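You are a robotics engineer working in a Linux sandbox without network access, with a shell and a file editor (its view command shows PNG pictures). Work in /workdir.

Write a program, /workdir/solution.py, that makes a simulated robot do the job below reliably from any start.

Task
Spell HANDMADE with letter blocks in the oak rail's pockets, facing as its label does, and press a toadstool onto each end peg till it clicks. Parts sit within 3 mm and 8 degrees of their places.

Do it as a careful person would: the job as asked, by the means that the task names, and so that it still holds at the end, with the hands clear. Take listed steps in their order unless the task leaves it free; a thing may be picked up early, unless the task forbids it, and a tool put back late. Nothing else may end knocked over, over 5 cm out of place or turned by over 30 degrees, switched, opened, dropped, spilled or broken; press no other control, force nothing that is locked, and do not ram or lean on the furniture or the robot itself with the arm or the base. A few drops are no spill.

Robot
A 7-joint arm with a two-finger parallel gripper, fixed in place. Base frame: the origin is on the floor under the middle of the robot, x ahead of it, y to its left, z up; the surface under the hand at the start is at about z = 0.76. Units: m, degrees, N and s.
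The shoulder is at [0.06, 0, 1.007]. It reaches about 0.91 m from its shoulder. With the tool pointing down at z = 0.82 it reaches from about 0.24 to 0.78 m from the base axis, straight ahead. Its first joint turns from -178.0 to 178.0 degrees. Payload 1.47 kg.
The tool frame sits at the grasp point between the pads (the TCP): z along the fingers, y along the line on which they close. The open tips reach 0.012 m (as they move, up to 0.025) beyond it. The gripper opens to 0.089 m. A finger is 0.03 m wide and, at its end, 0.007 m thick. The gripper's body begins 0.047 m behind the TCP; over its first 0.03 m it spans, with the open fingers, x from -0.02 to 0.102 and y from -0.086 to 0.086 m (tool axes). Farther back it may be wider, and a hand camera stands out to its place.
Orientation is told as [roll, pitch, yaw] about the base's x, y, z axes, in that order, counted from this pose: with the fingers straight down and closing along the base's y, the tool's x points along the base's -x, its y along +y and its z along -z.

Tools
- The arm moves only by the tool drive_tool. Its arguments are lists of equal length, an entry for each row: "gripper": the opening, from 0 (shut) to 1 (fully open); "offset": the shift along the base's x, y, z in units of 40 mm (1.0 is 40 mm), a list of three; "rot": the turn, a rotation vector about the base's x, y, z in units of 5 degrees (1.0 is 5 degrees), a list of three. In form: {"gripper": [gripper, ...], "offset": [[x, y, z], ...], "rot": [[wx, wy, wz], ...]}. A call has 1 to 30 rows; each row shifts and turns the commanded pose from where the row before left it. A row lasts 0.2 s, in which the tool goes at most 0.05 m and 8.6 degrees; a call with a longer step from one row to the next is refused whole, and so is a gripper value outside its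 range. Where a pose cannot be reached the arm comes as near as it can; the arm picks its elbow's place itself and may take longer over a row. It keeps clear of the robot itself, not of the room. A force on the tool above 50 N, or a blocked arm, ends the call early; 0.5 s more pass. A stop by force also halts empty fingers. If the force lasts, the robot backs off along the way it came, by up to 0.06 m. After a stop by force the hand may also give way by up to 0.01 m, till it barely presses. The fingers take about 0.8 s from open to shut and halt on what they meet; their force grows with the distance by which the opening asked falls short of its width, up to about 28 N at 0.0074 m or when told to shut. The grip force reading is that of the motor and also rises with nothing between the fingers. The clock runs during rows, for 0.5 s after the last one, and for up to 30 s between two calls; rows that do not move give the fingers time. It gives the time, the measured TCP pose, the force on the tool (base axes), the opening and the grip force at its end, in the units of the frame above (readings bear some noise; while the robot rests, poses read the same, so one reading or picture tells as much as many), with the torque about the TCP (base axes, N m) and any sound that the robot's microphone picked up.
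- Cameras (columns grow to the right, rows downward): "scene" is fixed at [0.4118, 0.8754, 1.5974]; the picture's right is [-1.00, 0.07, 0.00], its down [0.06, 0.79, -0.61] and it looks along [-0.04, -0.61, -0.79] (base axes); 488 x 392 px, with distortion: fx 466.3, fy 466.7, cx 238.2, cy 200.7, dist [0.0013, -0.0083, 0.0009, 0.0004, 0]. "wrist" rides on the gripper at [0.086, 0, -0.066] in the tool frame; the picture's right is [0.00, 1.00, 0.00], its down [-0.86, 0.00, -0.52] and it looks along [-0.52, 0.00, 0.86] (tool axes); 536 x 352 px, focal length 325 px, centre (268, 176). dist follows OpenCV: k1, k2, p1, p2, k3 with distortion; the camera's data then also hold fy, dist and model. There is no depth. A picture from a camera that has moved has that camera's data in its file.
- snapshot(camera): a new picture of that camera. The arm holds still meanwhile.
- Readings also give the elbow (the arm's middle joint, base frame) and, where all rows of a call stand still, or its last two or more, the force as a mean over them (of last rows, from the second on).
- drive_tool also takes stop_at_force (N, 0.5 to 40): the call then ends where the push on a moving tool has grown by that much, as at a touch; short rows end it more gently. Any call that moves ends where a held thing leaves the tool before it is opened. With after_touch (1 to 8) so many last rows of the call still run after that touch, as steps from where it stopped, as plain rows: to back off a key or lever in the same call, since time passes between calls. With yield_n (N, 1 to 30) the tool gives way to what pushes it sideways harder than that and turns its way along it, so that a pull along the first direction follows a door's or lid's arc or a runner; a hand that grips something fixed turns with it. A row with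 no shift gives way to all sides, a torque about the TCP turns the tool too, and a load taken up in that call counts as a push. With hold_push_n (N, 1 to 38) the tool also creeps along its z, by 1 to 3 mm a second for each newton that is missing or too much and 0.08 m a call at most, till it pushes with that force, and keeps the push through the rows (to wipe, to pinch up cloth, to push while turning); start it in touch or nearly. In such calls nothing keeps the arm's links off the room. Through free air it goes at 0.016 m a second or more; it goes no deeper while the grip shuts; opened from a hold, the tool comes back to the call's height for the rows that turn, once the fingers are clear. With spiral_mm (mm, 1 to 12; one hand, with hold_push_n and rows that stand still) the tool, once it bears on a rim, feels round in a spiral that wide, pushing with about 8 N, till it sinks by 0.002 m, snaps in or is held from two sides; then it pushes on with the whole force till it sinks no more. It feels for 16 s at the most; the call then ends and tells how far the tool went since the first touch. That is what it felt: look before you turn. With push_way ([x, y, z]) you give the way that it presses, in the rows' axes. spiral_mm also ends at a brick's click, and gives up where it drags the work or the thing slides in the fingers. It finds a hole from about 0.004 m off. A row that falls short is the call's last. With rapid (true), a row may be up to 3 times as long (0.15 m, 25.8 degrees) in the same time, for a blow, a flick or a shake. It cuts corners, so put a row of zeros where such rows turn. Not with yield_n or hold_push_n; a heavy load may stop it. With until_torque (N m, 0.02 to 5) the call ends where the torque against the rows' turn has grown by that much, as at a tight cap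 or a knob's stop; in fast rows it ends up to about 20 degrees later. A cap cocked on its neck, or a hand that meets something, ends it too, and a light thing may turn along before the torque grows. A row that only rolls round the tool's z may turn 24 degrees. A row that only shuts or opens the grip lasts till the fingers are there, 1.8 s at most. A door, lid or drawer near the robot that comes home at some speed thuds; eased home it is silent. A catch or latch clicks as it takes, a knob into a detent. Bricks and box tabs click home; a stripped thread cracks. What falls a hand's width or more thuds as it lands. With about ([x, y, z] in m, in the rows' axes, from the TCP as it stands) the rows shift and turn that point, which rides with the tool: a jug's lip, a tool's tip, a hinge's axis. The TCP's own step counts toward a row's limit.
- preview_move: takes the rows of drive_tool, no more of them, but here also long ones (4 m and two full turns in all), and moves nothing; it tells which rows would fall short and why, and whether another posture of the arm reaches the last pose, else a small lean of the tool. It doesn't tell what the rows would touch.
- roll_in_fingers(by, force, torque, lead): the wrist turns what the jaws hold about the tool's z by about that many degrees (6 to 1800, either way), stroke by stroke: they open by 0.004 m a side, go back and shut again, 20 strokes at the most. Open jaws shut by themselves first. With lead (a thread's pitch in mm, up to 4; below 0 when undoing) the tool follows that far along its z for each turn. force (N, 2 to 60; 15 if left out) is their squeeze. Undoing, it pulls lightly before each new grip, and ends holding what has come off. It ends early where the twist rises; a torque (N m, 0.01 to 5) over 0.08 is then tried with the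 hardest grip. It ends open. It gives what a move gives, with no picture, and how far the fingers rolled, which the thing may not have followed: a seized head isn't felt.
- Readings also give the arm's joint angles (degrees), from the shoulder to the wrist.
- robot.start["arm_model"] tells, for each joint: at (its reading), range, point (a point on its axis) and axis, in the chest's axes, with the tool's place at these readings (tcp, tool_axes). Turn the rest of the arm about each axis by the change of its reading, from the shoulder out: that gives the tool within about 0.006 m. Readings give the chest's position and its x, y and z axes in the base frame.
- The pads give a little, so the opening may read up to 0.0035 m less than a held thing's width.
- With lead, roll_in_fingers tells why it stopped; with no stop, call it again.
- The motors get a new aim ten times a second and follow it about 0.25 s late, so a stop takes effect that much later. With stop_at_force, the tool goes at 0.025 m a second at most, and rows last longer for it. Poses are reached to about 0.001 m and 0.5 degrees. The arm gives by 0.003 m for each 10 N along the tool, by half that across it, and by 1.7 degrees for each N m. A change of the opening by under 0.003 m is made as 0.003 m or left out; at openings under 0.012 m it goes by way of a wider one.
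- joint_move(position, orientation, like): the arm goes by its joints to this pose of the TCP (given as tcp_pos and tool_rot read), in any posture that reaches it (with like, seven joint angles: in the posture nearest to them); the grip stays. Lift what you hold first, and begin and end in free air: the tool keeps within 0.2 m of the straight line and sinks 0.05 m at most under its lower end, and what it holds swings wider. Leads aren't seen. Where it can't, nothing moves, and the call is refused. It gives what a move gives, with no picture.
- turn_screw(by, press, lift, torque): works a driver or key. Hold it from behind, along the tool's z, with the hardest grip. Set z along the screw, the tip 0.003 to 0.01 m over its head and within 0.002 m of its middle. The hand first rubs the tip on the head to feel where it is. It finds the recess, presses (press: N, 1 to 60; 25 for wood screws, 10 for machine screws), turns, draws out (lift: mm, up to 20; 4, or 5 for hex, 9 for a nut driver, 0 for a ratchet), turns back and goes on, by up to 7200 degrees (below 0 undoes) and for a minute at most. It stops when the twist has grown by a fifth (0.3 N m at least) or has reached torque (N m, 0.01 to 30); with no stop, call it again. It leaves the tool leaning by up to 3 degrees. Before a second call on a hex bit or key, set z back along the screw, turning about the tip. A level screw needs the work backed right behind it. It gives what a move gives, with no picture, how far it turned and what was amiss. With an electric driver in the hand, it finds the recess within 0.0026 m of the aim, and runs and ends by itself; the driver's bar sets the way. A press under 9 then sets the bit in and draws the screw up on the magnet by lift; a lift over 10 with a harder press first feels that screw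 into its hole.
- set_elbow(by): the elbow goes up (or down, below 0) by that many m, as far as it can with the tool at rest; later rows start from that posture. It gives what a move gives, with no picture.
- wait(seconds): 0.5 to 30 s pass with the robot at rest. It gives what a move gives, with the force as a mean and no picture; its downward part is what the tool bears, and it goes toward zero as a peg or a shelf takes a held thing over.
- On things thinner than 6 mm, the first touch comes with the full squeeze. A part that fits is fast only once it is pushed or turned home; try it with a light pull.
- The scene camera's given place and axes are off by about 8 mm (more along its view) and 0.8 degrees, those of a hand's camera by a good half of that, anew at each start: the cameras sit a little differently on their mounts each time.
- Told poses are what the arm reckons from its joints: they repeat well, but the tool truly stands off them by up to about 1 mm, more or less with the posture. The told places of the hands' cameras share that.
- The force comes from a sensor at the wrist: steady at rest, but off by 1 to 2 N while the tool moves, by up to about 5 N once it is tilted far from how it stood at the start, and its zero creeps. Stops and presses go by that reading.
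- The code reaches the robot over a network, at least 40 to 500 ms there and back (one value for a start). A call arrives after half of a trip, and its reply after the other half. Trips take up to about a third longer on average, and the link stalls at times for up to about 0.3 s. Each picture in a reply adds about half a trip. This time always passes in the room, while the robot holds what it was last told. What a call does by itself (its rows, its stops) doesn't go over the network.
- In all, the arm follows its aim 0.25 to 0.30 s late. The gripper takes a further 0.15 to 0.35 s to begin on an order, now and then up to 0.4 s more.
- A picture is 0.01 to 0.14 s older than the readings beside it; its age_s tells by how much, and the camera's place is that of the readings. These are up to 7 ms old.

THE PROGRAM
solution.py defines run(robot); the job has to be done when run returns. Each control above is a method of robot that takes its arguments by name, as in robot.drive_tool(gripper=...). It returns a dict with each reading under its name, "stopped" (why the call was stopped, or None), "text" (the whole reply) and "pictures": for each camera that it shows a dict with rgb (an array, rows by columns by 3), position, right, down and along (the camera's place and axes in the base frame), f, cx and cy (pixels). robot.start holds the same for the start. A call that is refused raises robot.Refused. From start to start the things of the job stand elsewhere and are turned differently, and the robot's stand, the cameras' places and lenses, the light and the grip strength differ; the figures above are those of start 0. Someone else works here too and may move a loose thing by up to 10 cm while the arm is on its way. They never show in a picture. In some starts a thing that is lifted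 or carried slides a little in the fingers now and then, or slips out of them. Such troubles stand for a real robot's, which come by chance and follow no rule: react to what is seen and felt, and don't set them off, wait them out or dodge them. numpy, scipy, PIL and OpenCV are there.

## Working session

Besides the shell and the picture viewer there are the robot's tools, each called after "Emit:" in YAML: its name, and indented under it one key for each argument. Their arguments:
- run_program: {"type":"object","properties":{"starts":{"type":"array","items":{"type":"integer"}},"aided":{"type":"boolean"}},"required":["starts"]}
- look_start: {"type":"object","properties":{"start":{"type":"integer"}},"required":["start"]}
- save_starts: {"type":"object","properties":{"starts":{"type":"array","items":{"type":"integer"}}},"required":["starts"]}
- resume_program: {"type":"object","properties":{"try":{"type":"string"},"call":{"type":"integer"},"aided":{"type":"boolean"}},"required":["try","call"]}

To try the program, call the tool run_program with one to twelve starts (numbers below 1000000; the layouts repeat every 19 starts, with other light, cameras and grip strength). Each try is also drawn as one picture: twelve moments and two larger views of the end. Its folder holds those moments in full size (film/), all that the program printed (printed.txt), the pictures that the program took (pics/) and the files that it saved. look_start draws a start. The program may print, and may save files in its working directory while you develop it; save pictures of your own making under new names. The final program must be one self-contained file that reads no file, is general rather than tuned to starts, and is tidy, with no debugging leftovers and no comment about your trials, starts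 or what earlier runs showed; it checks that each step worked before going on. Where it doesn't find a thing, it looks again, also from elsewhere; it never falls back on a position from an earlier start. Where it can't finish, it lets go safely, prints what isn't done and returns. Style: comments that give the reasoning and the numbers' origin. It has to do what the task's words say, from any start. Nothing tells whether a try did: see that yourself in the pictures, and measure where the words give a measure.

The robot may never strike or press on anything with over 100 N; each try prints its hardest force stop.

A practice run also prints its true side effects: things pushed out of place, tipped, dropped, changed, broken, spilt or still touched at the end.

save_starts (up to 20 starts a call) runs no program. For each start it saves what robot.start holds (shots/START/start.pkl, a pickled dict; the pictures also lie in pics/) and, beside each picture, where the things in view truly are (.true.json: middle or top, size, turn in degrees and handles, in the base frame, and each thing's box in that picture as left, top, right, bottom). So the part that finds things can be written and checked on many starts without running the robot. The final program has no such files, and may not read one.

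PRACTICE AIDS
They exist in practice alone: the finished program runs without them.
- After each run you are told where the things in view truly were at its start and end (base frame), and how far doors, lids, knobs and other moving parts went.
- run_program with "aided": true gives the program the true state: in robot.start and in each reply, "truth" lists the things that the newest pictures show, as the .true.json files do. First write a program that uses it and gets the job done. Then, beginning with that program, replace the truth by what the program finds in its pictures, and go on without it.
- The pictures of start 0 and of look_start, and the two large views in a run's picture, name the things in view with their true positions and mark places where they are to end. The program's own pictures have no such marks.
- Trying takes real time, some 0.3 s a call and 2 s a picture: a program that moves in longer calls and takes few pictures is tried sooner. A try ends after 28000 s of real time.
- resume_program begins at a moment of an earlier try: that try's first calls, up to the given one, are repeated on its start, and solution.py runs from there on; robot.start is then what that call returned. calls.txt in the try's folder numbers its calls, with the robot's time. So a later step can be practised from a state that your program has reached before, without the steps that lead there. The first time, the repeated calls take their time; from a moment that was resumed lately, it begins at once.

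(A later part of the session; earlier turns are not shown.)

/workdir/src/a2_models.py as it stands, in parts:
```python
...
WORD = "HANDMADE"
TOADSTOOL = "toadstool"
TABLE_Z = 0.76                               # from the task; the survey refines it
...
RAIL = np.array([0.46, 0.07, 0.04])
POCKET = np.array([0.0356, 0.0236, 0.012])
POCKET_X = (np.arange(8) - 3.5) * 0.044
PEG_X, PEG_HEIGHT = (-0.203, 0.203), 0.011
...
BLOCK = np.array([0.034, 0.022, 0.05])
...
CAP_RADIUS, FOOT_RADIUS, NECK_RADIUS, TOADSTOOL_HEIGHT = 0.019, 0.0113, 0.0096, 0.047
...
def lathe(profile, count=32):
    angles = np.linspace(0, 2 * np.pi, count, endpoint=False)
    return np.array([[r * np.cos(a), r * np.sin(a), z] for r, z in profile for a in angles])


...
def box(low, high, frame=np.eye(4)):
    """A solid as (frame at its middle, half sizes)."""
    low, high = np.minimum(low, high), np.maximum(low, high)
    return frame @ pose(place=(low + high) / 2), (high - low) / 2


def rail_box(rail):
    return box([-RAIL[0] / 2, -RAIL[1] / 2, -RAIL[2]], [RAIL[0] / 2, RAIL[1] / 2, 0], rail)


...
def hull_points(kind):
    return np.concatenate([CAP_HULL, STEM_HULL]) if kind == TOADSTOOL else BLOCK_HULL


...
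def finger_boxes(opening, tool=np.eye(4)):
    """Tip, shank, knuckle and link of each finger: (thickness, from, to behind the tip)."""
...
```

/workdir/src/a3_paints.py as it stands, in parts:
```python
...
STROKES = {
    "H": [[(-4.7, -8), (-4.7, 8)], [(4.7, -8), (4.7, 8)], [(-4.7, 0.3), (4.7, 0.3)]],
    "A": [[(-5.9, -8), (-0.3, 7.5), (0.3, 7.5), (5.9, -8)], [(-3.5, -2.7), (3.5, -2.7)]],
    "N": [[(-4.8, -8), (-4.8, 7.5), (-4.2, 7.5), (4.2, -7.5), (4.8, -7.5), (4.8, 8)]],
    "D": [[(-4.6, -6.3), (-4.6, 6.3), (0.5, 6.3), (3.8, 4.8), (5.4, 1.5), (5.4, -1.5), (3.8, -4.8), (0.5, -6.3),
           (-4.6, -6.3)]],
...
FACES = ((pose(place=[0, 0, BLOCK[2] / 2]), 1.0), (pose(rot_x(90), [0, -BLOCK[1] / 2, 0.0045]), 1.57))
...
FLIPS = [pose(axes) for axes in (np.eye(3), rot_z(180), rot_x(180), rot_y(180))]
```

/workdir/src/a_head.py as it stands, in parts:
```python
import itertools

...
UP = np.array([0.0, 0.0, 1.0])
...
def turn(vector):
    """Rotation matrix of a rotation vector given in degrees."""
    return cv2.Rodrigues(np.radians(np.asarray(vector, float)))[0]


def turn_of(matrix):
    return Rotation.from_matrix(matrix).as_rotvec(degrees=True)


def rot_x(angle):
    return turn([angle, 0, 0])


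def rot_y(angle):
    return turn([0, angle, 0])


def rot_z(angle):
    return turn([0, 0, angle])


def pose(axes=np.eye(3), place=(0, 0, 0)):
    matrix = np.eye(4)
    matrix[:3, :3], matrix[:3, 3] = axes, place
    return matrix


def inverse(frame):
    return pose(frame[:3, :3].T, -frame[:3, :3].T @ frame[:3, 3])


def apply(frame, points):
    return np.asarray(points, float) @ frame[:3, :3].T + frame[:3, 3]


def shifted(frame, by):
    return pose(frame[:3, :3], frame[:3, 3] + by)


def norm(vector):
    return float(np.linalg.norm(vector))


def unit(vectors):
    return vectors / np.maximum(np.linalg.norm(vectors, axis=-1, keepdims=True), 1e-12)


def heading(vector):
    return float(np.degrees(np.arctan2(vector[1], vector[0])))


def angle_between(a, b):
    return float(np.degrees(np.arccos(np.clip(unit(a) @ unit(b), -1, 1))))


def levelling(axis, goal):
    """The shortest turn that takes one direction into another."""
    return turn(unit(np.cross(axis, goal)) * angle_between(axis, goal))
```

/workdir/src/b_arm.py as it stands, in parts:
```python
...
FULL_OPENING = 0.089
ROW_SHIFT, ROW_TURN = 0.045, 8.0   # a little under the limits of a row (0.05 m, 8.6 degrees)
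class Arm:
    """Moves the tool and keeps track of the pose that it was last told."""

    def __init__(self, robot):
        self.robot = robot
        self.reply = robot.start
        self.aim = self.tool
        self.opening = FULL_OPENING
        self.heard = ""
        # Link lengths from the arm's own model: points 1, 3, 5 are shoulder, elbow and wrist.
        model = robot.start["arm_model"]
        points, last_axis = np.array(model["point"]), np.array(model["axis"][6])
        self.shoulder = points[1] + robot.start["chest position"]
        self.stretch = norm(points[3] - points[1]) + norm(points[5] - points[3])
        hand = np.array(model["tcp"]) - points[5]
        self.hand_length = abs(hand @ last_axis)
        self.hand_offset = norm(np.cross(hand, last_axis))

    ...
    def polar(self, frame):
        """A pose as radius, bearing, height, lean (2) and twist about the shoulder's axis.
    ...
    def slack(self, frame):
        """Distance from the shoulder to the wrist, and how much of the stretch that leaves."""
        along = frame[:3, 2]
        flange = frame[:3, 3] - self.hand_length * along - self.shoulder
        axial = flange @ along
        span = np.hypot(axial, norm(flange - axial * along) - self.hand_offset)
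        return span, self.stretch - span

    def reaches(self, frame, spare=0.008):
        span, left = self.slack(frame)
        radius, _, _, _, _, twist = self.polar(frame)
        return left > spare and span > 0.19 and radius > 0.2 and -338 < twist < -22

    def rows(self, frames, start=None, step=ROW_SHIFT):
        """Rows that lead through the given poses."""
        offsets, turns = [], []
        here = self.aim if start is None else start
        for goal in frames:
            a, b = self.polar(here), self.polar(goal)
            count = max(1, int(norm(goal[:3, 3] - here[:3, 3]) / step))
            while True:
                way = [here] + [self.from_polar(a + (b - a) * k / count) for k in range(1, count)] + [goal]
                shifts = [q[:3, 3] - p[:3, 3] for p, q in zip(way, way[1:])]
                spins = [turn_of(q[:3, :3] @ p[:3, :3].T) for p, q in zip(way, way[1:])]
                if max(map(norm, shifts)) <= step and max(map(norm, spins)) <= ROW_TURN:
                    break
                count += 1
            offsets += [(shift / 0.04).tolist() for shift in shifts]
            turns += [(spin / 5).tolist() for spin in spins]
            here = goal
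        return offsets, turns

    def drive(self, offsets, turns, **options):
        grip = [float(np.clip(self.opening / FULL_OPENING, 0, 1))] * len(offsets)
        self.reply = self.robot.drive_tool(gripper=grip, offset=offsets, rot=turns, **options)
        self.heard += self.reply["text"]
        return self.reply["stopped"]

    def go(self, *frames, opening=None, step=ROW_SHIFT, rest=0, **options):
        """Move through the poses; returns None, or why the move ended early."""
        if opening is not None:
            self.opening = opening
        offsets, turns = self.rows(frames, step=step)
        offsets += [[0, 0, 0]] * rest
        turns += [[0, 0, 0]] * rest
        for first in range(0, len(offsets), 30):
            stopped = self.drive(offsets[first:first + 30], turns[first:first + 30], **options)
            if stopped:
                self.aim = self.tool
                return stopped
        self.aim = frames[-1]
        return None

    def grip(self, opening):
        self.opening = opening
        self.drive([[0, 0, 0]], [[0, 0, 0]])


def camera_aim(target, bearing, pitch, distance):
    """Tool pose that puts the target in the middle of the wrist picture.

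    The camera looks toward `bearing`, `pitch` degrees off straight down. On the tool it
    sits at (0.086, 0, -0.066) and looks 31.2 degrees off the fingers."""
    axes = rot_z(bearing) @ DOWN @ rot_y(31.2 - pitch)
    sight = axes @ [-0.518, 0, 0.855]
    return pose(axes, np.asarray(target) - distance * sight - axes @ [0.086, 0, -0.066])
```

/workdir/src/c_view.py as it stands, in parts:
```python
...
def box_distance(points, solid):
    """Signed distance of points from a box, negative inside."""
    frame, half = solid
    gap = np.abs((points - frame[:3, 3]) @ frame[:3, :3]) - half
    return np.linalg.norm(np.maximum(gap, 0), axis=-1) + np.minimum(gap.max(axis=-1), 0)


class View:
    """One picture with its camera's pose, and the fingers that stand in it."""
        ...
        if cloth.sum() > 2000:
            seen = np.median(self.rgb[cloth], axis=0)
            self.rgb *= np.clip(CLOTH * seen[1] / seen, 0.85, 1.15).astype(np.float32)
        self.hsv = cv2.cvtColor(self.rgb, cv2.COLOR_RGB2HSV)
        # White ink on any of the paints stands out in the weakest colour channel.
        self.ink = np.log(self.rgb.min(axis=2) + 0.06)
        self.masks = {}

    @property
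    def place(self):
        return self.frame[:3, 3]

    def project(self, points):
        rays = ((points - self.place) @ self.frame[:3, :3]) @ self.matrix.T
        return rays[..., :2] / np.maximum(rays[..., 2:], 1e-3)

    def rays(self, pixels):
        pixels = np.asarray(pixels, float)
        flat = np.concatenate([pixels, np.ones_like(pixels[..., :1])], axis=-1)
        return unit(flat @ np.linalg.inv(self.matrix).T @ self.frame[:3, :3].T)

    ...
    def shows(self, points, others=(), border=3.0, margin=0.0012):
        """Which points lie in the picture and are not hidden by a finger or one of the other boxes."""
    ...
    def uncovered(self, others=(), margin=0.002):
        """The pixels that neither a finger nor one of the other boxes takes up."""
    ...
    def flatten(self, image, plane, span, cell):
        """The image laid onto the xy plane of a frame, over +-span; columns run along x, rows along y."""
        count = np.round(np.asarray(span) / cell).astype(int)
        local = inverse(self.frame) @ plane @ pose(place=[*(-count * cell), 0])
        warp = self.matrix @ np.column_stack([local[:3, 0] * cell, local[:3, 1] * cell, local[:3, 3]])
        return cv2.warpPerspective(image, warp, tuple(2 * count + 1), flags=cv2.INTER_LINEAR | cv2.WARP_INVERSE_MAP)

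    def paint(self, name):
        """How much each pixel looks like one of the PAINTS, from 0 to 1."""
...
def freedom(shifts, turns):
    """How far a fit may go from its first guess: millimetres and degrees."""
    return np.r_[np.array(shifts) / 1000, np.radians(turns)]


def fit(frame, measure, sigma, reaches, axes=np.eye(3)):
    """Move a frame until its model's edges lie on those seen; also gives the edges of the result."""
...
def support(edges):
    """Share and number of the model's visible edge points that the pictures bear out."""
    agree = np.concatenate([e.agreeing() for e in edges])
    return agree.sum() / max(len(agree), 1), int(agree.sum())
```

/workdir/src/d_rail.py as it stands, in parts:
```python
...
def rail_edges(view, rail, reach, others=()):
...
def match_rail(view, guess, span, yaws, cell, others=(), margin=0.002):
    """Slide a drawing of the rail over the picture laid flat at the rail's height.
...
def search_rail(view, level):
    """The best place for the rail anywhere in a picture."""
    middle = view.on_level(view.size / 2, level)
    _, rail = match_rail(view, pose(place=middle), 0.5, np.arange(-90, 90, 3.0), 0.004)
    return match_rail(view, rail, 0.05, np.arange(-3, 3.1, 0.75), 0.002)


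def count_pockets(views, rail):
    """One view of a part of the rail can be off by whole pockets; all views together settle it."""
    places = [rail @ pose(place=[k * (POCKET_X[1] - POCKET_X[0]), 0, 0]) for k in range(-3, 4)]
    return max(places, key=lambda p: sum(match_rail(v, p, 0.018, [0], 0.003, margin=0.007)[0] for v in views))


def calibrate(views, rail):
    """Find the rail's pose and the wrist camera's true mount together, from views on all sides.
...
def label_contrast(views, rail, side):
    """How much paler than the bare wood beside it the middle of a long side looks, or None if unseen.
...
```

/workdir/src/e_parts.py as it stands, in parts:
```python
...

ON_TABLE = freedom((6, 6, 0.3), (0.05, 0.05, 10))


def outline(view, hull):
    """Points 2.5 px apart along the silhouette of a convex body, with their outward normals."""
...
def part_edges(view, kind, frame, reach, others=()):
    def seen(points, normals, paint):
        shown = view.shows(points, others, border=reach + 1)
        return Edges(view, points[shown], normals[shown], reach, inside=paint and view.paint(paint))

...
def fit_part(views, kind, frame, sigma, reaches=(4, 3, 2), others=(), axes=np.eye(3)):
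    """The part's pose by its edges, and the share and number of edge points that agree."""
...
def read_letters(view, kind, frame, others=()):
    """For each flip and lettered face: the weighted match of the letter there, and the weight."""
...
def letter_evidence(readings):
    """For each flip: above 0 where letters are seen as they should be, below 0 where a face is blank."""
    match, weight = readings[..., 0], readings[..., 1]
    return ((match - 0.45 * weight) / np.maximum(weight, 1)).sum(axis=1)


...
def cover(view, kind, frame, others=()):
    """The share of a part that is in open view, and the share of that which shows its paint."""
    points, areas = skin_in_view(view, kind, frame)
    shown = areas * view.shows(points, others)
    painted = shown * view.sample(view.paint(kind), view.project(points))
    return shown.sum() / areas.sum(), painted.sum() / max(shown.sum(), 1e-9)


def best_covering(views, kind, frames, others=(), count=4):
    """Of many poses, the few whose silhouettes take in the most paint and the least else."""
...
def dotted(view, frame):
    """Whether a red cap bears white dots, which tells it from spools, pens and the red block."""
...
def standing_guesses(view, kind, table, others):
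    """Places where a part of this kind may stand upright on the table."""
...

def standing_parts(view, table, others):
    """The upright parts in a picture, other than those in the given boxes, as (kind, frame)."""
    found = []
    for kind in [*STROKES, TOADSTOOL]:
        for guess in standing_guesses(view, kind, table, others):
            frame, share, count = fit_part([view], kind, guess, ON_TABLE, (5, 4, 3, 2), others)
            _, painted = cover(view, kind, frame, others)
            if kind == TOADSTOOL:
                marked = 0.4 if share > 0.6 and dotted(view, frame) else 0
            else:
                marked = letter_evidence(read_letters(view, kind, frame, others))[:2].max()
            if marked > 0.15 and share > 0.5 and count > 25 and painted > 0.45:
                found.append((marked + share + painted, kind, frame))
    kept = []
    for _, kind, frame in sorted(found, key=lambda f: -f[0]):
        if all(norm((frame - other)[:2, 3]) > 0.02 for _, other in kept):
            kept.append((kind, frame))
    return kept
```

```bash
cd /workdir && python3 - <<'EOF'
s=open('src/e_parts.py').read()
i=s.index('def standing_parts')
s=s[:i]+'''def standing_parts(view, table, others):
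    """The upright parts in a picture, other than those in the given boxes, as (kind, frame)."""
    found = []
    for kind in [*STROKES, TOADSTOOL]:
        for guess in standing_guesses(view, kind, table, others):
            frame, share, count = fit_part([view], kind, guess, ON_TABLE, (5, 4, 3, 2), others)
            _, painted = cover(view, kind, frame, others)
            if kind == TOADSTOOL:
                marked = 0.4 if dotted(view, frame) else -1
            else:
                marked = letter_evidence(read_letters(view, kind, frame, others))[:2].max()
            # A letter that is too small to read has to be made up for by a very true outline.
            if marked >= 0 and share > (GOOD_FIT if marked > 0.2 else 0.82) and count > 25 and painted > 0.42:
                found.append((marked + share + painted, kind, frame))
    kept = []
    for _, kind, frame in sorted(found, key=lambda f: -f[0]):
        if all(norm((frame - other)[:2, 3]) > 0.02 for _, other in kept):
            kept.append((kind, frame))
    return kept


'''
s=s.replace('''ON_TABLE = freedom((6, 6, 0.3), (0.05, 0.05, 10))
''','''ON_TABLE = freedom((6, 6, 0.3), (0.05, 0.05, 10))
GOOD_FIT = 0.6      # share of the edge points: a part bears out about 0.9, clutter of its colour under 0.55
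''')
open('src/e_parts.py','w').write(s)

s=open('src/b_arm.py').read()
i=s.index('    def drive(');j=s.index('def camera_aim')
s=s[:i]+'''    def drive(self, offsets, turns, **options):
        grip = [float(np.clip(self.opening / FULL_OPENING, 0, 1))] * len(offsets)
        self.reply = self.robot.drive_tool(gripper=grip, offset=offsets, rot=turns, **options)
        self.clicks += "snap" in self.reply["text"] or "click" in self.reply["text"]
        return self.reply["stopped"]

    def go(self, *frames, opening=None, step=ROW_SHIFT, **options):
        """Move through the poses and come to rest; returns None, or why the move ended early.

        Rows count from the pose that was read, so a move also makes up for the last one's error."""
        if opening is not None:
            self.opening = opening
        offsets, turns = (rows + [[0, 0, 0]] for rows in self.rows(self.tool, frames, step))
        for first in range(0, len(offsets), 30):
            stopped = self.drive(offsets[first:first + 30], turns[first:first + 30], **options)
            if stopped:
                return stopped
        return None

    def grip(self, opening):
        self.opening = opening
        self.drive([[0, 0, 0]], [[0, 0, 0]])

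    def could_go(self, *frames):
        """Asks the robot, which also knows its joints' stops and its own body."""
        offsets, turns = self.rows(self.tool, frames, 0.15, 25.0)
        if len(offsets) > 30:
            return False
        try:
            reply = self.robot.preview_move(gripper=[1.0] * len(offsets), offset=offsets, rot=turns)
        except self.robot.Refused:
            return False
        return "row" not in str(reply.get("would fall short"))


'''+s[j:]
s=s.replace('''    def rows(self, frames, start=None, step=ROW_SHIFT):
        """Rows that lead through the given poses."""
        offsets, turns = [], []
        here = self.aim if start is None else start
''','''    def rows(self, here, frames, step, spin_step=ROW_TURN):
        """Rows that lead from one pose through the others."""
        offsets, turns = [], []
''').replace('<= ROW_TURN:','<= spin_step:').replace('''        self.aim = self.tool
        self.opening = FULL_OPENING
        self.heard = ""
''','''        self.opening = FULL_OPENING
        self.clicks = 0
''').replace('"""Moves the tool and keeps track of the pose that it was last told."""','"""Moves the tool, and knows where it can go."""').replace('''    @property
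    def force(self):
        return np.array(self.reply["wrist_force"])

''','')
open('src/b_arm.py','w').write(s)
EOF
cat > src/f_scene.py <<'EOF'
# ---------------------------------------------------------------- what is known of the table

# The ten places as (kind, pose in the rail's frame), in the order of the task.
SLOTS = [(letter, pose(place=[x, 0, BLOCK[2] / 2 - POCKET[2]])) for letter, x in zip(WORD, POCKET_X)]
SLOTS += [(TOADSTOOL, pose(place=[x, 0, TOADSTOOL_HEIGHT / 2])) for x in PEG_X]
MAP_SPAN, MAP_CELL = 1.0, 0.005      # the map of bare cloth, about the robot's base
CLOSE = 0.26                         # from nearer than this a part is over 40 px tall


class Part:
    def __init__(self, kind, frame):
        self.kind, self.frame = kind, frame
        self.slot = None             # its index in SLOTS while it sits there
        self.distance = np.inf       # of the camera that last measured it
        self.readings = np.zeros((len(FLIPS), len(FACES), 2))

    def read(self, view, others):
        """Add what a picture shows of the letters, and turn the frame the way that they speak for."""
        if self.kind != TOADSTOOL:
            self.readings += read_letters(view, self.kind, self.frame, others)
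            best = int(letter_evidence(self.readings).argmax())
            # Two flips in a row make the one whose index is the XOR of theirs.
            self.frame, self.readings = self.frame @ FLIPS[best], self.readings[best ^ np.arange(len(FLIPS))]

    @property
    def facing_known(self):
        evidence = letter_evidence(self.readings)
        return self.kind == TOADSTOOL or evidence[0] - evidence[1:].max() > 0.3


class Scene:
    """The rail and the parts, kept up to date by every picture of the wrist camera."""

    def __init__(self, arm):
        self.arm = arm
        self.mount = np.eye(4)
        self.rail = None
        self.rail_lost = False
        self.parts = []
        self.held = None             # the part in the fingers
        self.in_hand = None          # and its pose in the tool's frame
        self.cloth = np.zeros((2 * round(MAP_SPAN / MAP_CELL) + 1,) * 2, bool)

    @property
    def table(self):
        return TABLE_Z if self.rail is None else self.rail[2, 3] - RAIL[2]

    def seated(self, slot):
        return next((part for part in self.parts if part.slot == slot), None)

    def loose(self, kind):
        return [part for part in self.parts if part.kind == kind and part.slot is None]

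    def solids(self, *without):
        return [solid for part in self.parts if part not in without for solid in solids(part.kind, part.frame)]

    def obstacles(self, *without):
        return [rail_box(self.rail)] + self.solids(*without)

    def on_cloth(self, points):
        cells = np.round((np.clip(points[..., :2], -MAP_SPAN, MAP_SPAN) + MAP_SPAN) / MAP_CELL).astype(int)
        return self.cloth[cells[..., 1], cells[..., 0]]

    def picture(self):
        picture = self.arm.robot.snapshot(camera="wrist")["pictures"]["wrist"]
        if self.held:
            self.held.frame = self.arm.tool @ self.in_hand
        return View(picture, self.mount, finger_boxes(self.arm.width, self.arm.tool))

    def look(self):
        view = self.picture()
        if self.held:
            self.follow_held(view)
        self.follow_rail(view)
        self.follow_parts(view)
        return view

    def move_rail(self, rail):
        for part in self.parts:
            if part.slot is not None:
                part.frame = rail @ inverse(self.rail) @ part.frame
        self.rail = rail

    def fit_rail(self, views, guess, reaches):
        """Refit the rail by its own edges and by those of the parts that sit in it."""
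        seated = [(part, inverse(self.rail) @ part.frame) for part in self.parts if part.slot is not None]
        loose = self.solids(*(part for part, _ in seated))

        def measure(rail, reach):
            boxes = [solids(part.kind, rail @ place) for part, place in seated]
            edges = [rail_edges(view, rail, reach, sum(boxes, loose)) for view in views]
            for view, (k, (part, place)) in itertools.product(views, enumerate(seated)):
                others = sum(boxes[:k] + boxes[k + 1:], loose + [rail_box(rail)])
                edges += part_edges(view, part.kind, rail @ place, reach, others)
            return edges

        rail, edges = fit(guess, measure, freedom((3, 3, 0.4), (0.01, 0.01, 0.7)), reaches)
        share, _ = support(edges)
        return pose(rot_z(heading(rail[:3, 0])), rail[:3, 3]), share, sum(len(e.points) for e in edges)

    def follow_rail(self, view):
        """The rail lies loose, and the arm's own error differs from pose to pose, so near views refit it."""
        rail, share, visible = self.fit_rail([view], self.rail, (7, 5, 3, 2))
        gap = box_distance(view.place, rail_box(self.rail))
        if visible > 80 and share < 0.45:
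            self.rail_lost = True
        elif visible > 60 and share > 0.6 and gap < 0.16:
            self.move_rail(rail)

    def follow_held(self, view):
        """Measure the part in the fingers: it may have slid or swung between the pads."""
        part, tool = self.held, self.arm.tool
        sigma = freedom((3, 1.5, 3), (0.4, 4, 0.7))

        def refit(guess):
            return fit_part([view], part.kind, guess, sigma, (7, 5, 3, 2), axes=tool[:3, :3])

        slides = itertools.product(np.arange(-0.012, 0.0121, 0.003), np.arange(-0.009, 0.0241, 0.003), range(-24, 25, 6))
        guesses = [tool @ pose(rot_y(swing) @ self.in_hand[:3, :3], self.in_hand[:3, 3] + [x, 0, z])
                   for x, z, swing in slides]
        fits = [refit(guess) for guess in [part.frame, *best_covering([view], part.kind, guesses)]]
        # The pose as last known stands unless another explains clearly more of the edges.
        best = max(fits, key=lambda f: f[1] + 0.06 * (f is fits[0]))
        part.frame, self.hold_share, _ = best
        self.in_hand = inverse(tool) @ part.frame

    def follow_parts(self, view):
        for part in [p for p in self.parts if p is not self.held]:
            others = self.obstacles(part)
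            shown, painted = cover(view, part.kind, part.frame, others)
            distance = norm(part.frame[:3, 3] - view.place)
            if shown < 0.5 or distance > 0.45 or (part.slot is not None and self.rail_lost):
                continue
            frame, share, count = fit_part([view], part.kind, part.frame, ON_TABLE, (6, 4, 3, 2), others)
            if share > GOOD_FIT and count > 25:
                if part.slot is None and (distance < part.distance or (distance < CLOSE and shown > 0.9)):
                    part.frame, part.distance = frame, distance
                part.read(view, others)
            elif painted < 0.25 or (part.slot is None and distance < CLOSE and shown > 0.9 and share < 0.45):
                self.parts.remove(part)
        for kind, frame in standing_parts(view, self.table, self.obstacles()):
            if all(norm((frame - part.frame)[:3, 3]) > 0.015 for part in self.parts):
                self.add(kind, frame, [view])
        bare = view.paint("cloth") * view.uncovered()
        ahead = view.flatten(bare, pose(place=UP * self.table), [MAP_SPAN] * 2, MAP_CELL) > 0.5
        # Far off the cloth is seen too flatly to be mapped.
        cells = np.arange(len(ahead)) * MAP_CELL - MAP_SPAN
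        self.cloth |= ahead & (np.hypot(cells - view.place[0], cells[:, None] - view.place[1]) < 0.45)

    def add(self, kind, frame, views):
        part = Part(kind, frame)
        for view in views:
            part.distance = min(part.distance, norm(frame[:3, 3] - view.place))
            part.read(view, self.obstacles())
        self.parts.append(part)
        return part


EOF
cat > src/g_plan.py <<'EOF'
# ---------------------------------------------------------------- planning a grasp

PAD = 0.010          # the middle of the pads lies this far beyond the TCP
TRAVEL_HEIGHT = 0.10  # over the table: 13 mm more than a toadstool on its peg, the tallest thing on the way
HOVER = 0.065        # this far back from its grasp, a part is in the middle of the wrist picture
# Gripper body, camera and wrist in the tool's frame, from the task's figures and the scene picture.
BODY = [box([-0.02, -0.05, -0.077], [0.02, 0.05, -0.047]), box([0.02, -0.02, -0.10], [0.104, 0.02, -0.047]),
        box([-0.045, -0.065, -0.28], [0.045, 0.065, -0.077])]


def surface(solid, spacing):
    frame, half = solid
    grid = np.stack(np.meshgrid(*(np.linspace(-h, h, int(2 * h / spacing) + 2) for h in half)), -1).reshape(-1, 3)
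    return apply(frame, grid[(abs(grid) > half - 1e-9).any(axis=1)])


@functools.lru_cache(maxsize=None)
def hand_points(opening):
    return np.concatenate([surface(solid, 0.008) for solid in finger_boxes(opening)]
                          + [surface(solid, 0.02) for solid in BODY])


def clearance(points, obstacles, table):
    """The least distance of the points from the table and the boxes, counted up to 20 mm."""
    least = min(0.02, points[:, 2].min() - table)
    points = points[points[:, 2] < table + TRAVEL_HEIGHT + 0.02]
    for frame, half in obstacles if len(points) else ():
        near = np.linalg.norm(points - frame[:3, 3], axis=1) < norm(half) + 0.02
        if near.any():
            least = min(least, box_distance(points[near], (frame, half)).min())
    return least


def backed(tool, distance):
    return tool @ pose(place=[0, 0, -distance])


def lean_of(frame):
    """Degrees between a frame's z axis and the vertical, be it up or down."""
    return float(np.degrees(np.arccos(min(1.0, abs(frame[2, 2])))))


Plan = collections.namedtuple("Plan", "hold width opening goal slot")   # hold: the tool in the part's frame


class Planner:
    """Finds one hold that serves both to pick a part up and to put it down."""

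    def __init__(self, arm, scene):
        self.arm, self.scene = arm, scene

    def raised(self, tool, loaded):
        """The pose lifted, if need be, till the hand and what it holds pass over everything."""
        drop = max(0.05 if loaded else 0.026, tool[2, 3] - apply(tool, hand_points(FULL_OPENING))[:, 2].min())
        return shifted(tool, UP * max(0, self.scene.table + TRAVEL_HEIGHT + drop - tool[2, 3]))

    def room(self, tool, width, opening, obstacles):
        """Clearance of the hand at a pose and on its way there; negative if out of reach."""
        if not all(map(self.arm.reaches, (tool, self.raised(tool, True), self.raised(backed(tool, HOVER), False)))):
            return -1.0
        stations = [(tool, width), (tool, opening), (backed(tool, 0.015), opening), (backed(tool, 0.035), opening)]
        points = np.concatenate([apply(frame, hand_points(gap)) for frame, gap in stations])
        return clearance(points, obstacles, self.scene.table)

    def over_clutter(self, tool):
        """Share of the hand that hangs low over anything but bare cloth, where unknown things may stand."""
        points = apply(tool, hand_points(FULL_OPENING))
        return np.mean((points[:, 2] < self.scene.table + 0.07) & ~self.scene.on_cloth(points))

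    def holds(self, part, leans):
        """Holds with level jaws that are clear where the part is now, as (cost, hold, width, opening)."""
        axes, obstacles = part.frame[:3, :3], self.scene.obstacles(part)
        if part.kind == TOADSTOOL:
            # The cap's drum is the only part that the pads can take from above.
            level = np.cross(UP, axes[:, 2]) if lean_of(part.frame) > 10 else axes[:, 0]
            closings = [(turn(axes[:, 2] * a) @ unit(level), 2 * CAP_RADIUS) for a in range(0, 360, 20)]
            pad = part.frame[:3, 3] + 0.003 * axes[:, 2]
        else:
            # The pads take the half that is to be the upper one, so the tips stay clear of the rail.
            closings = [(side * axes[:, k], BLOCK[k]) for k in (0, 1) for side in (1, -1)]
            pad = part.frame[:3, 3] + 0.010 * (axes[:, 2] if axes[2, 2] > -0.5 else UP)
        found = []
        for (closing, width), lean in itertools.product(closings, leans):
            if abs(closing[2]) > 0.3:
                continue
            along = turn(closing * lean) @ unit(closing * closing[2] - UP)
            tool = pose(np.column_stack([np.cross(closing, along), closing, along]), pad - PAD * along)
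            tips = apply(tool, hand_points(width))[:, 2].min()
            tool = shifted(tool, UP * max(0, self.scene.table + 0.004 - tips))
            # 8 mm of play on each side, or less where the neighbours stand close.
            for play in (0.016, 0.009):
                room = self.room(tool, width, width + play, obstacles)
                if room > 0.002:
                    cost = abs(lean) / 10 + (0.016 - play) * 200 + 500 * max(0, 0.006 - room)
                    found.append((cost + 10 * self.over_clutter(tool), inverse(part.frame) @ tool, width, width + play))
                    break
        return found

    def first_workable(self, part, options):
        """The cheapest of the (cost, plan) whose way down is clear too."""
        obstacles = self.scene.obstacles(part)
        for _, plan in sorted(options, key=lambda option: option[0]):
            start, end = part.frame @ plan.hold, plan.goal @ plan.hold
            if self.room(end, plan.width, plan.width + 0.012, obstacles) < 0.002:
                continue
            way = [self.raised(start, True), start, self.raised(start, True), self.raised(end, True), end]
            if max(lean_of(start), lean_of(end)) < 12 or self.arm.could_go(*way):
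                return plan
        return None

    def direct(self, part, slot):
        """Straight to its place on the rail."""
        if part.frame[2, 2] < 0.9:
            return None
        rail, options = self.scene.rail, []
        for cost, hold, width, opening in self.holds(part, range(-30, 31, 5)):
            for yaw in range(0, 360, 20) if part.kind == TOADSTOOL else (0,):
                goal = rail @ SLOTS[slot][1] @ pose(rot_z(yaw))
                # The camera should stand over the rail, where bare pockets or an end show the rail's place.
                camera_side = (inverse(rail) @ goal @ hold)[0, 0]
                wanted = np.sign(SLOTS[slot][1][0, 3]) if part.kind == TOADSTOOL else 1
                extra = 3 * (1 - abs(camera_side)) + 0.7 * (1 - wanted * camera_side)
                options.append((cost + extra, Plan(hold, width, opening, goal, slot)))
        return self.first_workable(part, options)

    def free_spots(self, part, count=8):
        """Bare cloth within easy reach as (cost, place): near the part, and well away from other things."""
        disc = lathe([(0.012, 0), (0.026, 0), (0.04, 0)], 12)
        bearing = heading(part.frame[:3, 3] - self.arm.shoulder)
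        spots = np.array([self.arm.shoulder * [1, 1, 0] + rot_z(bearing + a) @ [r, 0, self.scene.table + 0.02]
                          for r in np.arange(0.34, 0.63, 0.02) for a in np.arange(-90, 91, 2.0)])
        spots = spots[self.scene.on_cloth(spots[:, None] + disc).mean(axis=1) > 0.97]
        room = np.min([box_distance(spots, solid) for solid in self.scene.obstacles(part)], axis=0)
        costs = 6 * np.linalg.norm(spots - part.frame[:3, 3], axis=1) + 100 * np.maximum(0, 0.075 - room)
        chosen = []
        for k in np.argsort(costs):
            if len(chosen) < count and room[k] > 0.04 and all(norm(spots[k] - s) > 0.04 for _, s in chosen):
                chosen.append((costs[k], spots[k]))
        return chosen

    def detour(self, part):
        """To a free spot, turned so that the next grasp there is an easy one."""
        holds, options = self.holds(part, range(-60, 61, 5)), []
        for (spot_cost, spot), yaw in itertools.product(self.free_spots(part), range(0, 360, 30)):
            goal = resting(part.kind, rot_z(heading(self.scene.rail[:3, 0]) + yaw), spot, self.scene.table)
            for cost, hold, width, opening in holds:
                end = goal @ hold
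                if end[2, 2] < -0.45 and self.arm.reaches(end):
                    extra = lean_of(end) / 10 + abs(np.sin(np.radians(yaw)))
                    options.append((cost + spot_cost + extra, Plan(hold, width, opening, goal, None)))
        return self.first_workable(part, options)


def resting(kind, axes, spot, table):
    """The pose of a part that is turned like this and rests on the table."""
    return pose(axes, [*spot[:2], table - (hull_points(kind) @ axes[2]).min()])


EOF
sed -i 's/^import itertools$/import collections\nimport functools\nimport itertools/' src/a_head.py
cat > src/h_job.py <<'EOF'
# ---------------------------------------------------------------- the job

# Survey views as (x, y in the rail's frame, bearing against the rail, pitch, distance). The far ones
# overlap along the rail and beyond its ends; the near ones, from three sides, calibrate the camera.
SURVEY = [(0.40, -0.04, 0, 28, 0.34), (0.14, 0, 0, 31, 0.19), (0.07, -0.04, 0, 28, 0.36), (-0.12, 0, 0, 31, 0.19),
          (-0.25, -0.04, 0, 28, 0.36), (0, -0.035, 50, 40, 0.26), (0.14, 0, -90, 25, 0.24),
          (0.20, -0.04, 180, 28, 0.36), (-0.08, -0.04, 180, 28, 0.36), (-0.14, 0, 180, 31, 0.19),
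          (-0.38, -0.02, 180, 28, 0.34)]
TOUCH = 3.5          # N: just over the 2 N by which the force reading is off while the tool moves
TILT = (6.0, 9.5)    # degrees along and across a block: each lifts the next bottom corner by 3.6 mm


class Trouble(Exception):
    """A step didn't work out; the part is looked for and tried again."""


class Job:
    def __init__(self, robot):
        self.robot = robot
        self.arm = Arm(robot)
        self.scene = Scene(self.arm)
        self.planner = Planner(self.arm, self.scene)

    # ------------------------------------------------------------ moving and looking

    def move(self, *frames, **options):
        """A move that is meant to touch nothing."""
        stopped = self.arm.go(*frames, **options)
        self.check_hold()
        if stopped:
            raise Trouble(stopped)

    def feel(self, *frames, force=TOUCH, step=0.002):
        """A slow move that ends at a touch; tells whether it did."""
        stopped = self.arm.go(*frames, step=step, stop_at_force=force)
        self.check_hold()
        return bool(stopped)

    def check_hold(self):
        if self.scene.held and self.arm.width < 0.012:
            self.scene.parts.remove(self.scene.held)
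            self.scene.held = None
            raise Trouble("the part left the fingers")

    def travel(self, goal, opening=None):
        """Up, across over everything, and down to the goal."""
        loaded = self.scene.held is not None
        here = self.arm.tool
        way = [self.planner.raised(here, loaded), self.planner.raised(goal, loaded), goal]
        way = [b for a, b in zip([here] + way, way) if not np.allclose(a, b)]
        self.move(*way, opening=opening, step=0.03 if loaded else ROW_SHIFT)

    def go_to_see(self, target, bearings, pitch, distance):
        """Bring the camera to the nearest pose in reach from which it sees the target like this."""
        outward = rot_z(heading(target - self.arm.shoulder))
        options = []
        for bearing, swing, tip, lean in itertools.product(bearings, (0, 15, -15, 30, -30), (0, 10, -10), range(0, 41, 10)):
            tool = camera_aim(np.zeros(3), bearing + swing, pitch + tip, distance)
            tool = shifted(pose(turn(outward @ [0, -lean, 0])) @ tool, target)
            tool = self.planner.raised(tool, self.scene.held is not None)
            if self.arm.reaches(tool, 0.015):
                way = abs(self.arm.polar(tool) - self.arm.polar(self.arm.tool))[5] / 30
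                options.append((abs(swing) + abs(tip) + 0.8 * lean + way, tool))
        if not options:
            return False
        self.travel(min(options, key=lambda option: option[0])[1], None if self.scene.held else FULL_OPENING)
        return True

    def see(self, target, bearings, pitch, distance):
        return self.scene.look() if self.go_to_see(target, bearings, pitch, distance) else None

    def survey_views(self, rail, stations):
        for x, y, bearing, pitch, distance in stations:
            if self.go_to_see(apply(rail, [x, y, 0]), [heading(rail[:3, 0]) + bearing], pitch, distance):
                yield self.scene.picture()

    def rough_rail(self):
        """The rail to within a few centimetres, its -y side toward the robot."""
        level = self.scene.table + RAIL[2]
        score, rail = search_rail(View(self.robot.snapshot(camera="scene")["pictures"]["scene"]), level)
        for bearing in (60, 20, -20, -60, 100, -100):
            if score > 0.55:
                return rail if apply(inverse(rail), self.arm.shoulder)[1] < 0 else rail @ pose(rot_z(180))
            if self.go_to_see(rot_z(bearing) @ [0.6, 0, level], [bearing], 30, 0.4):
                score, rail = search_rail(self.scene.picture(), level)
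        raise Trouble("the rail wasn't found")

    def survey(self):
        """Find the rail, the camera's mount, the label's side and the parts."""
        scene, rail = self.scene, self.rough_rail()
        for view in self.survey_views(rail, [(0, 0, 0, 28, 0.36)]):
            _, rail = match_rail(view, rail, 0.07, np.arange(-6, 6.1, 1.0), 0.002, margin=0.007)
        views = list(self.survey_views(rail, SURVEY))
        rail, mount, used = calibrate(views, count_pockets(views, rail))
        if used < 4:
            raise Trouble("the rail wasn't seen well enough")
        scene.mount = mount
        scene.rail = rail = self.label_side(views, rail)
        for view in views:
            scene.follow_parts(view)

    def label_side(self, views, rail):
        """The rail's frame with the label on its -y side."""
        contrasts = [label_contrast(views, rail, -1), None]
        if contrasts[0] is None or contrasts[0] < 0.15:
            more = list(self.survey_views(rail, [(0, -0.035, 90, 45, 0.26), (0, 0.035, -90, 45, 0.26)]))
            contrasts = [label_contrast(views + more, rail, side) for side in (-1, 1)]
        front, back = (0.15 if contrast is None else contrast for contrast in contrasts)
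        return rail if front >= back else rail @ pose(rot_z(180))

    def find_rail_again(self):
        scene = self.scene
        views = list(self.survey_views(scene.rail, [(0.08, 0, 0, 25, 0.33), (-0.08, 0, 180, 25, 0.33)]))
        in_hand = solids(scene.held.kind, scene.held.frame) if scene.held else []
        guesses = [scene.rail] + [match_rail(view, scene.rail, 0.14, np.arange(-45, 45.1, 1.5), 0.003, in_hand)[1] for view in views]
        fits = [scene.fit_rail(views, guess @ pose(place=[x, 0, 0]), (7, 5, 3, 2))
                for guess in guesses for x in (0, POCKET_X[1] - POCKET_X[0], POCKET_X[0] - POCKET_X[1])]
        rail, share, _ = max(fits, key=lambda f: f[1])
        if share < 0.5:
            raise Trouble("the rail wasn't found again")
        scene.move_rail(rail)
        scene.rail_lost = False

    def search(self, kind):
        """Look over the table again, and farther afield, till a loose part of this kind shows."""
        wider = [(x, y, bearing, 25, 0.32) for y, bearing in ((-0.14, 90), (0.14, 90)) for x in (0.45, 0.15, -0.15, -0.45)]
        for view in self.survey_views(self.scene.rail, SURVEY + wider):
            self.scene.follow_parts(view)
            if self.scene.loose(kind):
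                return
        raise Trouble("none was found")

    def learn_facing(self, part):
        """H and N look alike from both sides on top, so a wide face has to be seen."""
        for pitch in (45, 35):
            if not part.facing_known and part in self.scene.parts:
                across = heading(part.frame[:3, 1])
                self.see(part.frame[:3, 3], [across, across + 180], pitch, 0.2)
        if not part.facing_known:
            raise Trouble("its letters couldn't be read")

    # ------------------------------------------------------------ handling

    def pick(self, part, plan):
        scene, planned = self.scene, part.frame
        self.travel(backed(planned @ plan.hold, HOVER), plan.opening)
        scene.look()
        change = inverse(planned) @ part.frame
        if part not in scene.parts or norm(change[:3, 3]) > 0.008 or norm(turn_of(change[:3, :3])) > 15:
            raise Trouble("it isn't as it was last seen")
        tool = part.frame @ plan.hold
        if self.planner.room(tool, plan.width, plan.opening, scene.obstacles(part)) < 0.0005:
            raise Trouble("there is no room for the fingers")
        touched = self.feel(backed(tool, HOVER - 0.01), tool, step=0.005)
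        if touched or cover(scene.picture(), part.kind, part.frame)[1] < 0.4:
            self.move(backed(self.arm.tool, HOVER))
            scene.look()
            raise Trouble("it isn't between the fingers")
        self.arm.grip(0)
        if abs(self.arm.width - plan.width + 0.001) > 0.003:
            self.arm.grip(plan.opening)
            self.move(backed(self.arm.tool, HOVER))
            scene.look()
            raise Trouble("the fingers didn't close on it as they should")
        scene.held, scene.in_hand, part.slot = part, inverse(plan.hold), None
        self.move(self.planner.raised(self.arm.tool, True), step=0.015)

    def holding(self, frame):
        """The tool's pose that brings the held part to this one."""
        return frame @ inverse(self.scene.in_hand)

    def release(self, slot=None):
        """Open, draw back, and see how the part stands."""
        scene, part = self.scene, self.scene.held
        part.frame, part.distance = self.arm.tool @ scene.in_hand, np.inf
        scene.held = None
        self.arm.grip(self.arm.width + 0.013)
        self.move(backed(self.arm.tool, HOVER), step=0.015)
        view = scene.picture()
        scene.follow_rail(view)
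        frame, share, _ = fit_part([view], part.kind, part.frame, freedom((3, 3, 1.5), (2, 2, 3)), (7, 5, 3, 2), scene.obstacles(part))
        if share < 0.5:
            scene.parts.remove(part)
            raise Trouble("it didn't stay where it was put")
        part.frame = frame
        if slot is None:
            part.frame = resting(part.kind, levelled(frame[:3, :3]), frame[:3, 3], scene.table)
        elif self.sits_right(part, slot):
            part.slot = slot
        else:
            raise Trouble("it doesn't sit right")

    def sits_right(self, part, slot):
        """The task's 3 mm and 8 degrees, less a margin for the measurement."""
        error = inverse(self.scene.rail @ SLOTS[slot][1]) @ part.frame
        turned = angle_between(error[:3, 2], UP) if part.kind == TOADSTOOL else norm(turn_of(error[:3, :3]))
        return norm(error[:3, 3]) < 0.0028 and turned < 6

    def come_over(self, place, height):
        """Bring the held part to just over a pose, given as a function since rail and hold get measured anew."""
        self.travel(self.planner.raised(self.holding(place(height)), True))
        self.scene.look()
        if self.scene.rail_lost:
            self.find_rail_again()
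            self.travel(self.planner.raised(self.holding(place(height)), True))
            self.scene.look()
        if self.feel(self.holding(place(height + 0.02)), self.holding(place(height)), step=0.005):
            raise Trouble("something is in the way")
        self.scene.look()
        if self.scene.rail_lost:
            raise Trouble("the rail isn't where it was")

    def set_down(self, plan):
        self.come_over(lambda height: shifted(plan.goal, UP * height), 0.008)
        self.feel(self.holding(shifted(plan.goal, UP * -0.004)))
        self.release()

    def insert(self, plan):
        """Set a block into its pocket, one bottom corner first.

        The pocket leaves 0.8 mm on each side, about what the arm misses by. Tilted, the block has
        over 2 mm to spare; its corner then finds the pocket's, and it is stood up there."""
        scene, part = self.scene, self.scene.held

        def tilted(signs, tilt, outward, height):
            seat = scene.rail @ SLOTS[plan.slot][1]
            corner = np.array([*signs, -1]) * BLOCK / 2
            axes = rot_y(signs[0] * tilt * TILT[0]) @ rot_x(-signs[1] * tilt * TILT[1])
            return seat @ pose(axes, corner - axes @ corner + [*(signs * outward), POCKET[2] + height])

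        def merit(signs):
            tool = self.holding(tilted(signs, 1, 0, -0.003))
            room = self.planner.room(tool, plan.width, plan.width, scene.obstacles(part))
            return min(room, 0.004) * 100 + min(self.arm.slack(tool)[1], 0.06) * 5 - lean_of(tool) / 100

        signs = max((np.array(s) for s in itertools.product((-1, 1), repeat=2)), key=merit)
        inward, depth = np.array([-0.002, -0.0015]), -0.0027
        self.come_over(lambda height: tilted(signs, 1, inward, height), 0.007)
        for _ in range(3):
            self.move(self.holding(tilted(signs, 1, inward, 0.003)), step=0.002)
            self.feel(self.holding(tilted(signs, 1, inward, depth)), step=0.0015)
            if self.foot_height() < -0.001:
                # 1.4 mm is the play and a little more: the arm or the loose rail gives by the rest.
                way = [tilted(signs, tilt, 0.0014, depth) for tilt in np.linspace(1, 0, 6)]
                self.move(*map(self.holding, way + [tilted(signs, 0, 0.0004, depth - 0.001)]), step=0.0015)
                self.feel(self.holding(tilted(signs, 0, 0.0002, -POCKET[2] - 0.003)), force=6)
                if self.foot_height() < 0.002 - POCKET[2]:
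                    return self.release(plan.slot)
            self.move(shifted(self.arm.tool, UP * (0.008 - self.foot_height())), step=0.004)
            self.move(self.holding(tilted(signs, 1, inward, 0.007)), step=0.004)
            scene.look()
        raise Trouble("it didn't go into its pocket")

    def foot_height(self):
        """How far the held part's lowest point is over the rail's top."""
        frame = self.arm.tool @ self.scene.in_hand
        return apply(frame, hull_points(self.scene.held.kind))[:, 2].min() - self.scene.rail[2, 3]

    def press_on(self, plan):
        """Feel a toadstool onto its peg and press it home."""
        scene, yawed = self.scene, plan.goal[:3, :3]

        def over_peg(height, offset=(0, 0)):
            return pose(yawed, apply(scene.rail @ SLOTS[plan.slot][1], [*offset, height]))

        self.come_over(over_peg, PEG_HEIGHT + 0.007)
        # The peg's chamfer takes up 1 mm, so tries 1.5 mm apart leave no gaps.
        for offset in np.r_[[[0, 0]], lathe([(0.0015, 0)], 6)[:, :2], lathe([(0.003, 0)], 12)[:, :2]]:
            self.move(self.holding(over_peg(PEG_HEIGHT + 0.003, offset)), step=0.002)
            clicks = self.arm.clicks
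            self.feel(self.holding(over_peg(-0.002, offset)), force=5, step=0.0015)
            if self.foot_height() < PEG_HEIGHT / 2:
                break
            self.move(shifted(self.arm.tool, UP * 0.005), step=0.003)
        else:
            raise Trouble("it didn't find its peg")
        # Push fits take up to 24 N, and the arm gives by 3 mm for each 10 N.
        if self.arm.clicks == clicks:
            self.feel(shifted(self.arm.tool, UP * -0.011), force=24, step=0.001)
        clicked = self.arm.clicks > clicks
        self.release(plan.slot)
        if not clicked:
            raise Trouble("no click")

    # ------------------------------------------------------------ the whole

    def fill(self, slot):
        """One try at a place; a part that can't go there at once is first put where it can."""
        kind, scene = SLOTS[slot][0], self.scene
        if scene.rail_lost:
            self.find_rail_again()
        if not scene.loose(kind):
            self.search(kind)
        place = (scene.rail @ SLOTS[slot][1])[:3, 3]
        parts = sorted(scene.loose(kind), key=lambda part: norm(part.frame[:3, 3] - place))
        part = parts[0]
        self.learn_facing(part)
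        plan = self.planner.direct(part, slot) or self.planner.detour(part)
        if plan is None:
            raise Trouble("no grasp was found")
        self.pick(part, plan)
        if plan.slot is None:
            self.set_down(plan)
        elif kind == TOADSTOOL:
            self.press_on(plan)
        else:
            self.insert(plan)

    def work(self):
        self.survey()
        for slot, (kind, _) in enumerate(SLOTS):
            for _ in range(6):
                if self.scene.seated(slot):
                    break
                try:
                    self.fill(slot)
                except Trouble as trouble:
                    print(f"{kind}: {trouble}")
                    if self.scene.held:
                        return
        self.travel(self.planner.raised(shifted(self.arm.tool, UP * 0.05), False))


def levelled(axes):
    k = int(abs(axes[2]).argmax())
    return levelling(axes[:, k] * np.sign(axes[2, k]), UP) @ axes


def run(robot):
    Job(robot).work()
EOF
cat > dev_tail.py <<'EOF'


# ================= development logging =================
import pickle, time, traceback
_log = open('log.txt', 'w'); _pics = []
np.set_printoptions(suppress=True, precision=2, linewidth=220)
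_NAMES = {'red':'H','blue':'A','green':'N','orange':'D','purple':'M','pink':'E','teal':'F','black':'W','wooden':'toadstool'}
_print = print
_state = {}
def L(*a):
    _print(*a, file=_log, flush=True)
def print(*a):
    L('PRINT', *a); _print(*a)
def _rel(frame):
    sc = _state['job'].scene
    f = inverse(sc.rail) @ frame if sc.rail is not None else frame
    return '%s%s' % (np.round(f[:3, 3] * 1000, 1), np.round(turn_of(f[:3, :3]), 1))
def _wrap(cls, name, before=None, after=None):
    f = getattr(cls, name)
    def g(self, *a, **k):
        if before: before(self, *a, **k)
        r = f(self, *a, **k)
        if after: after(self, r, *a, **k)
        return r
    setattr(cls, name, g)
def _drove(arm, r, offsets, turns, **k):
    sc = _state['job'].scene; rp = arm.reply; _state['calls'] += 1
    extra = [l for l in rp['text'].split('\n') if l.startswith('heard')]
    L('    go t=%.1f n=%d %s' % (rp['time'], len(offsets), k or ''), 'tcp', np.round(arm.tool[:3, 3] * 1000, 1), 'F', rp['wrist_force'], 'w', rp['gripper_width'],
      ('held ' + _rel(arm.tool @ sc.in_hand)) if sc.held else '', (r or '')[:70], *extra)
_wrap(Arm, 'drive', after=_drove)
class _Robot:
    def __init__(s, r): s._r = r
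    def __getattr__(s, n): return getattr(s._r, n)
    def snapshot(s, camera):
        r = s._r.snapshot(camera=camera); _state['truth'] = r.get('truth', [])
        job = _state['job']; sc = job.scene
        p = dict(r['pictures'][camera]); p['rgb'] = cv2.imencode('.png', np.asarray(p['rgb']))[1]
        _pics.append(dict(camera=camera, pic=p, truth=r.get('truth'), tool=job.arm.tool, width=job.arm.width, mount=sc.mount, rail=sc.rail,
                          parts=[(q.kind, q.frame, q.slot, q is sc.held) for q in sc.parts], in_hand=sc.in_hand))
        L('  PIC', len(_pics) - 1, camera)
        return r
def _true(kind, frame):
    c = [t for t in _state.get('truth') or [] if ('letter' in t['name'] or 'toad' in t['name']) and _NAMES[t['name'].split()[0]] == kind]
    if not c: return ''
    t = min(c, key=lambda t: norm(t['centre'] - frame[:3, 3]))
    return 'err %s yaw %.0f/%.0f tilt %.0f/%s' % (np.round((frame[:3, 3] - t['centre']) * 1000, 1), heading(frame[:3, 0]), t['yaw'], angle_between(frame[:3, 2], UP), t['tilt'])
def _parts(sc):
    for p in sc.parts:
        e = letter_evidence(p.readings)
        L('   part', p.kind, p.slot, _rel(p.frame), 'margin %.2f' % (e[0] - e[1:].max()), 'd %.2f' % p.distance)
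def _railfit(sc, r, views, guess, reaches):
    L('    railfit', _rel(r[0]), 'share %.2f n %d' % r[1:])
_wrap(Scene, 'fit_rail', after=_railfit)
def _held_before(sc, view): _state['ih'] = sc.in_hand
def _held(sc, r, view):
    d = sc.in_hand[:3, 3] - _state['ih'][:3, 3]
    L('    held', sc.held.kind, 'slid', np.round(d * 1000, 1), np.round(turn_of(sc.in_hand[:3, :3] @ _state['ih'][:3, :3].T), 1), 'share %.2f' % sc.hold_share, _true(sc.held.kind, sc.held.frame))
_wrap(Scene, 'follow_held', _held_before, _held)
def _fp_before(sc, view): _state['before'] = list(sc.parts)
def _fp(sc, r, view):
    for p in _state['before']:
        if p not in sc.parts: L('    GONE', p.kind, p.slot, _rel(p.frame))
    for p in sc.parts:
        if p not in _state['before']: L('    NEW', p.kind, _rel(p.frame))
_wrap(Scene, 'follow_parts', _fp_before, _fp)
_wrap(Job, 'survey', after=lambda j, r: (L('SURVEY rail', j.scene.rail[:3, 3] * 1000, heading(j.scene.rail[:3, 0]), 'mount', j.scene.mount[:3, 3] * 1000, turn_of(j.scene.mount[:3, :3])), _parts(j.scene)))
_wrap(Job, 'fill', before=lambda j, slot: L('FILL', slot, SLOTS[slot][0], 'cpu %.0f' % time.process_time()))
_wrap(Job, 'pick', before=lambda j, part, plan: L(' PICK', part.kind, _rel(part.frame), 'lean %.0f->%.0f' % (lean_of(part.frame @ plan.hold), lean_of(plan.goal @ plan.hold)), 'w', plan.width, plan.opening, 'goal', _rel(plan.goal), plan.slot, 'cpu %.0f' % time.process_time()))
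for _n in ('insert', 'press_on', 'set_down', 'release', 'search', 'find_rail_again', 'inspect', 'press_home', 'examine', 'put_back'):
    if hasattr(Job, _n): _wrap(Job, _n, before=lambda j, *a, _n=_n, **k: L(' ' + _n.upper()))
_wrap(Job, 'sits_right', after=lambda j, r, part, slot: L('   SITS', r, part.kind, np.round((inverse(j.scene.rail @ SLOTS[slot][1]) @ part.frame)[:3, 3] * 1000, 1), _rel(part.frame), _true(part.kind, part.frame)))
_wrap(Job, '__init__', after=lambda j, r, robot: _state.update(job=j, calls=0))
_run = run
def run(robot):
    try:
        _run(_Robot(robot))
    except Exception:
        L(traceback.format_exc()); _print(traceback.format_exc()[-600:])
    L('END cpu %.0f' % time.process_time()); _parts(_state['job'].scene)
    pickle.dump(_pics, open('pics.pkl', 'wb'))
EOF
cat > build.sh <<'EOF'
#!/bin/bash
cd /workdir
cat src/a_head.py src/a2_models.py src/a3_paints.py src/b_arm.py src/c_view.py src/d_rail.py src/e_parts.py src/f_scene.py src/g_plan.py src/h_job.py > clean.py
if [ "$1" = clean ]; then cp clean.py solution.py; else cat clean.py dev_tail.py > solution.py; fi
python3 -c "
import ast;ast.parse(open('solution.py').read())"; wc -l clean.py
EOF
chmod +x build.sh; ./build.sh; python3 -m pyflakes clean.py 2>&1 | head
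```

```text
1506 clean.py
python3.13: No module named pyflakes
```

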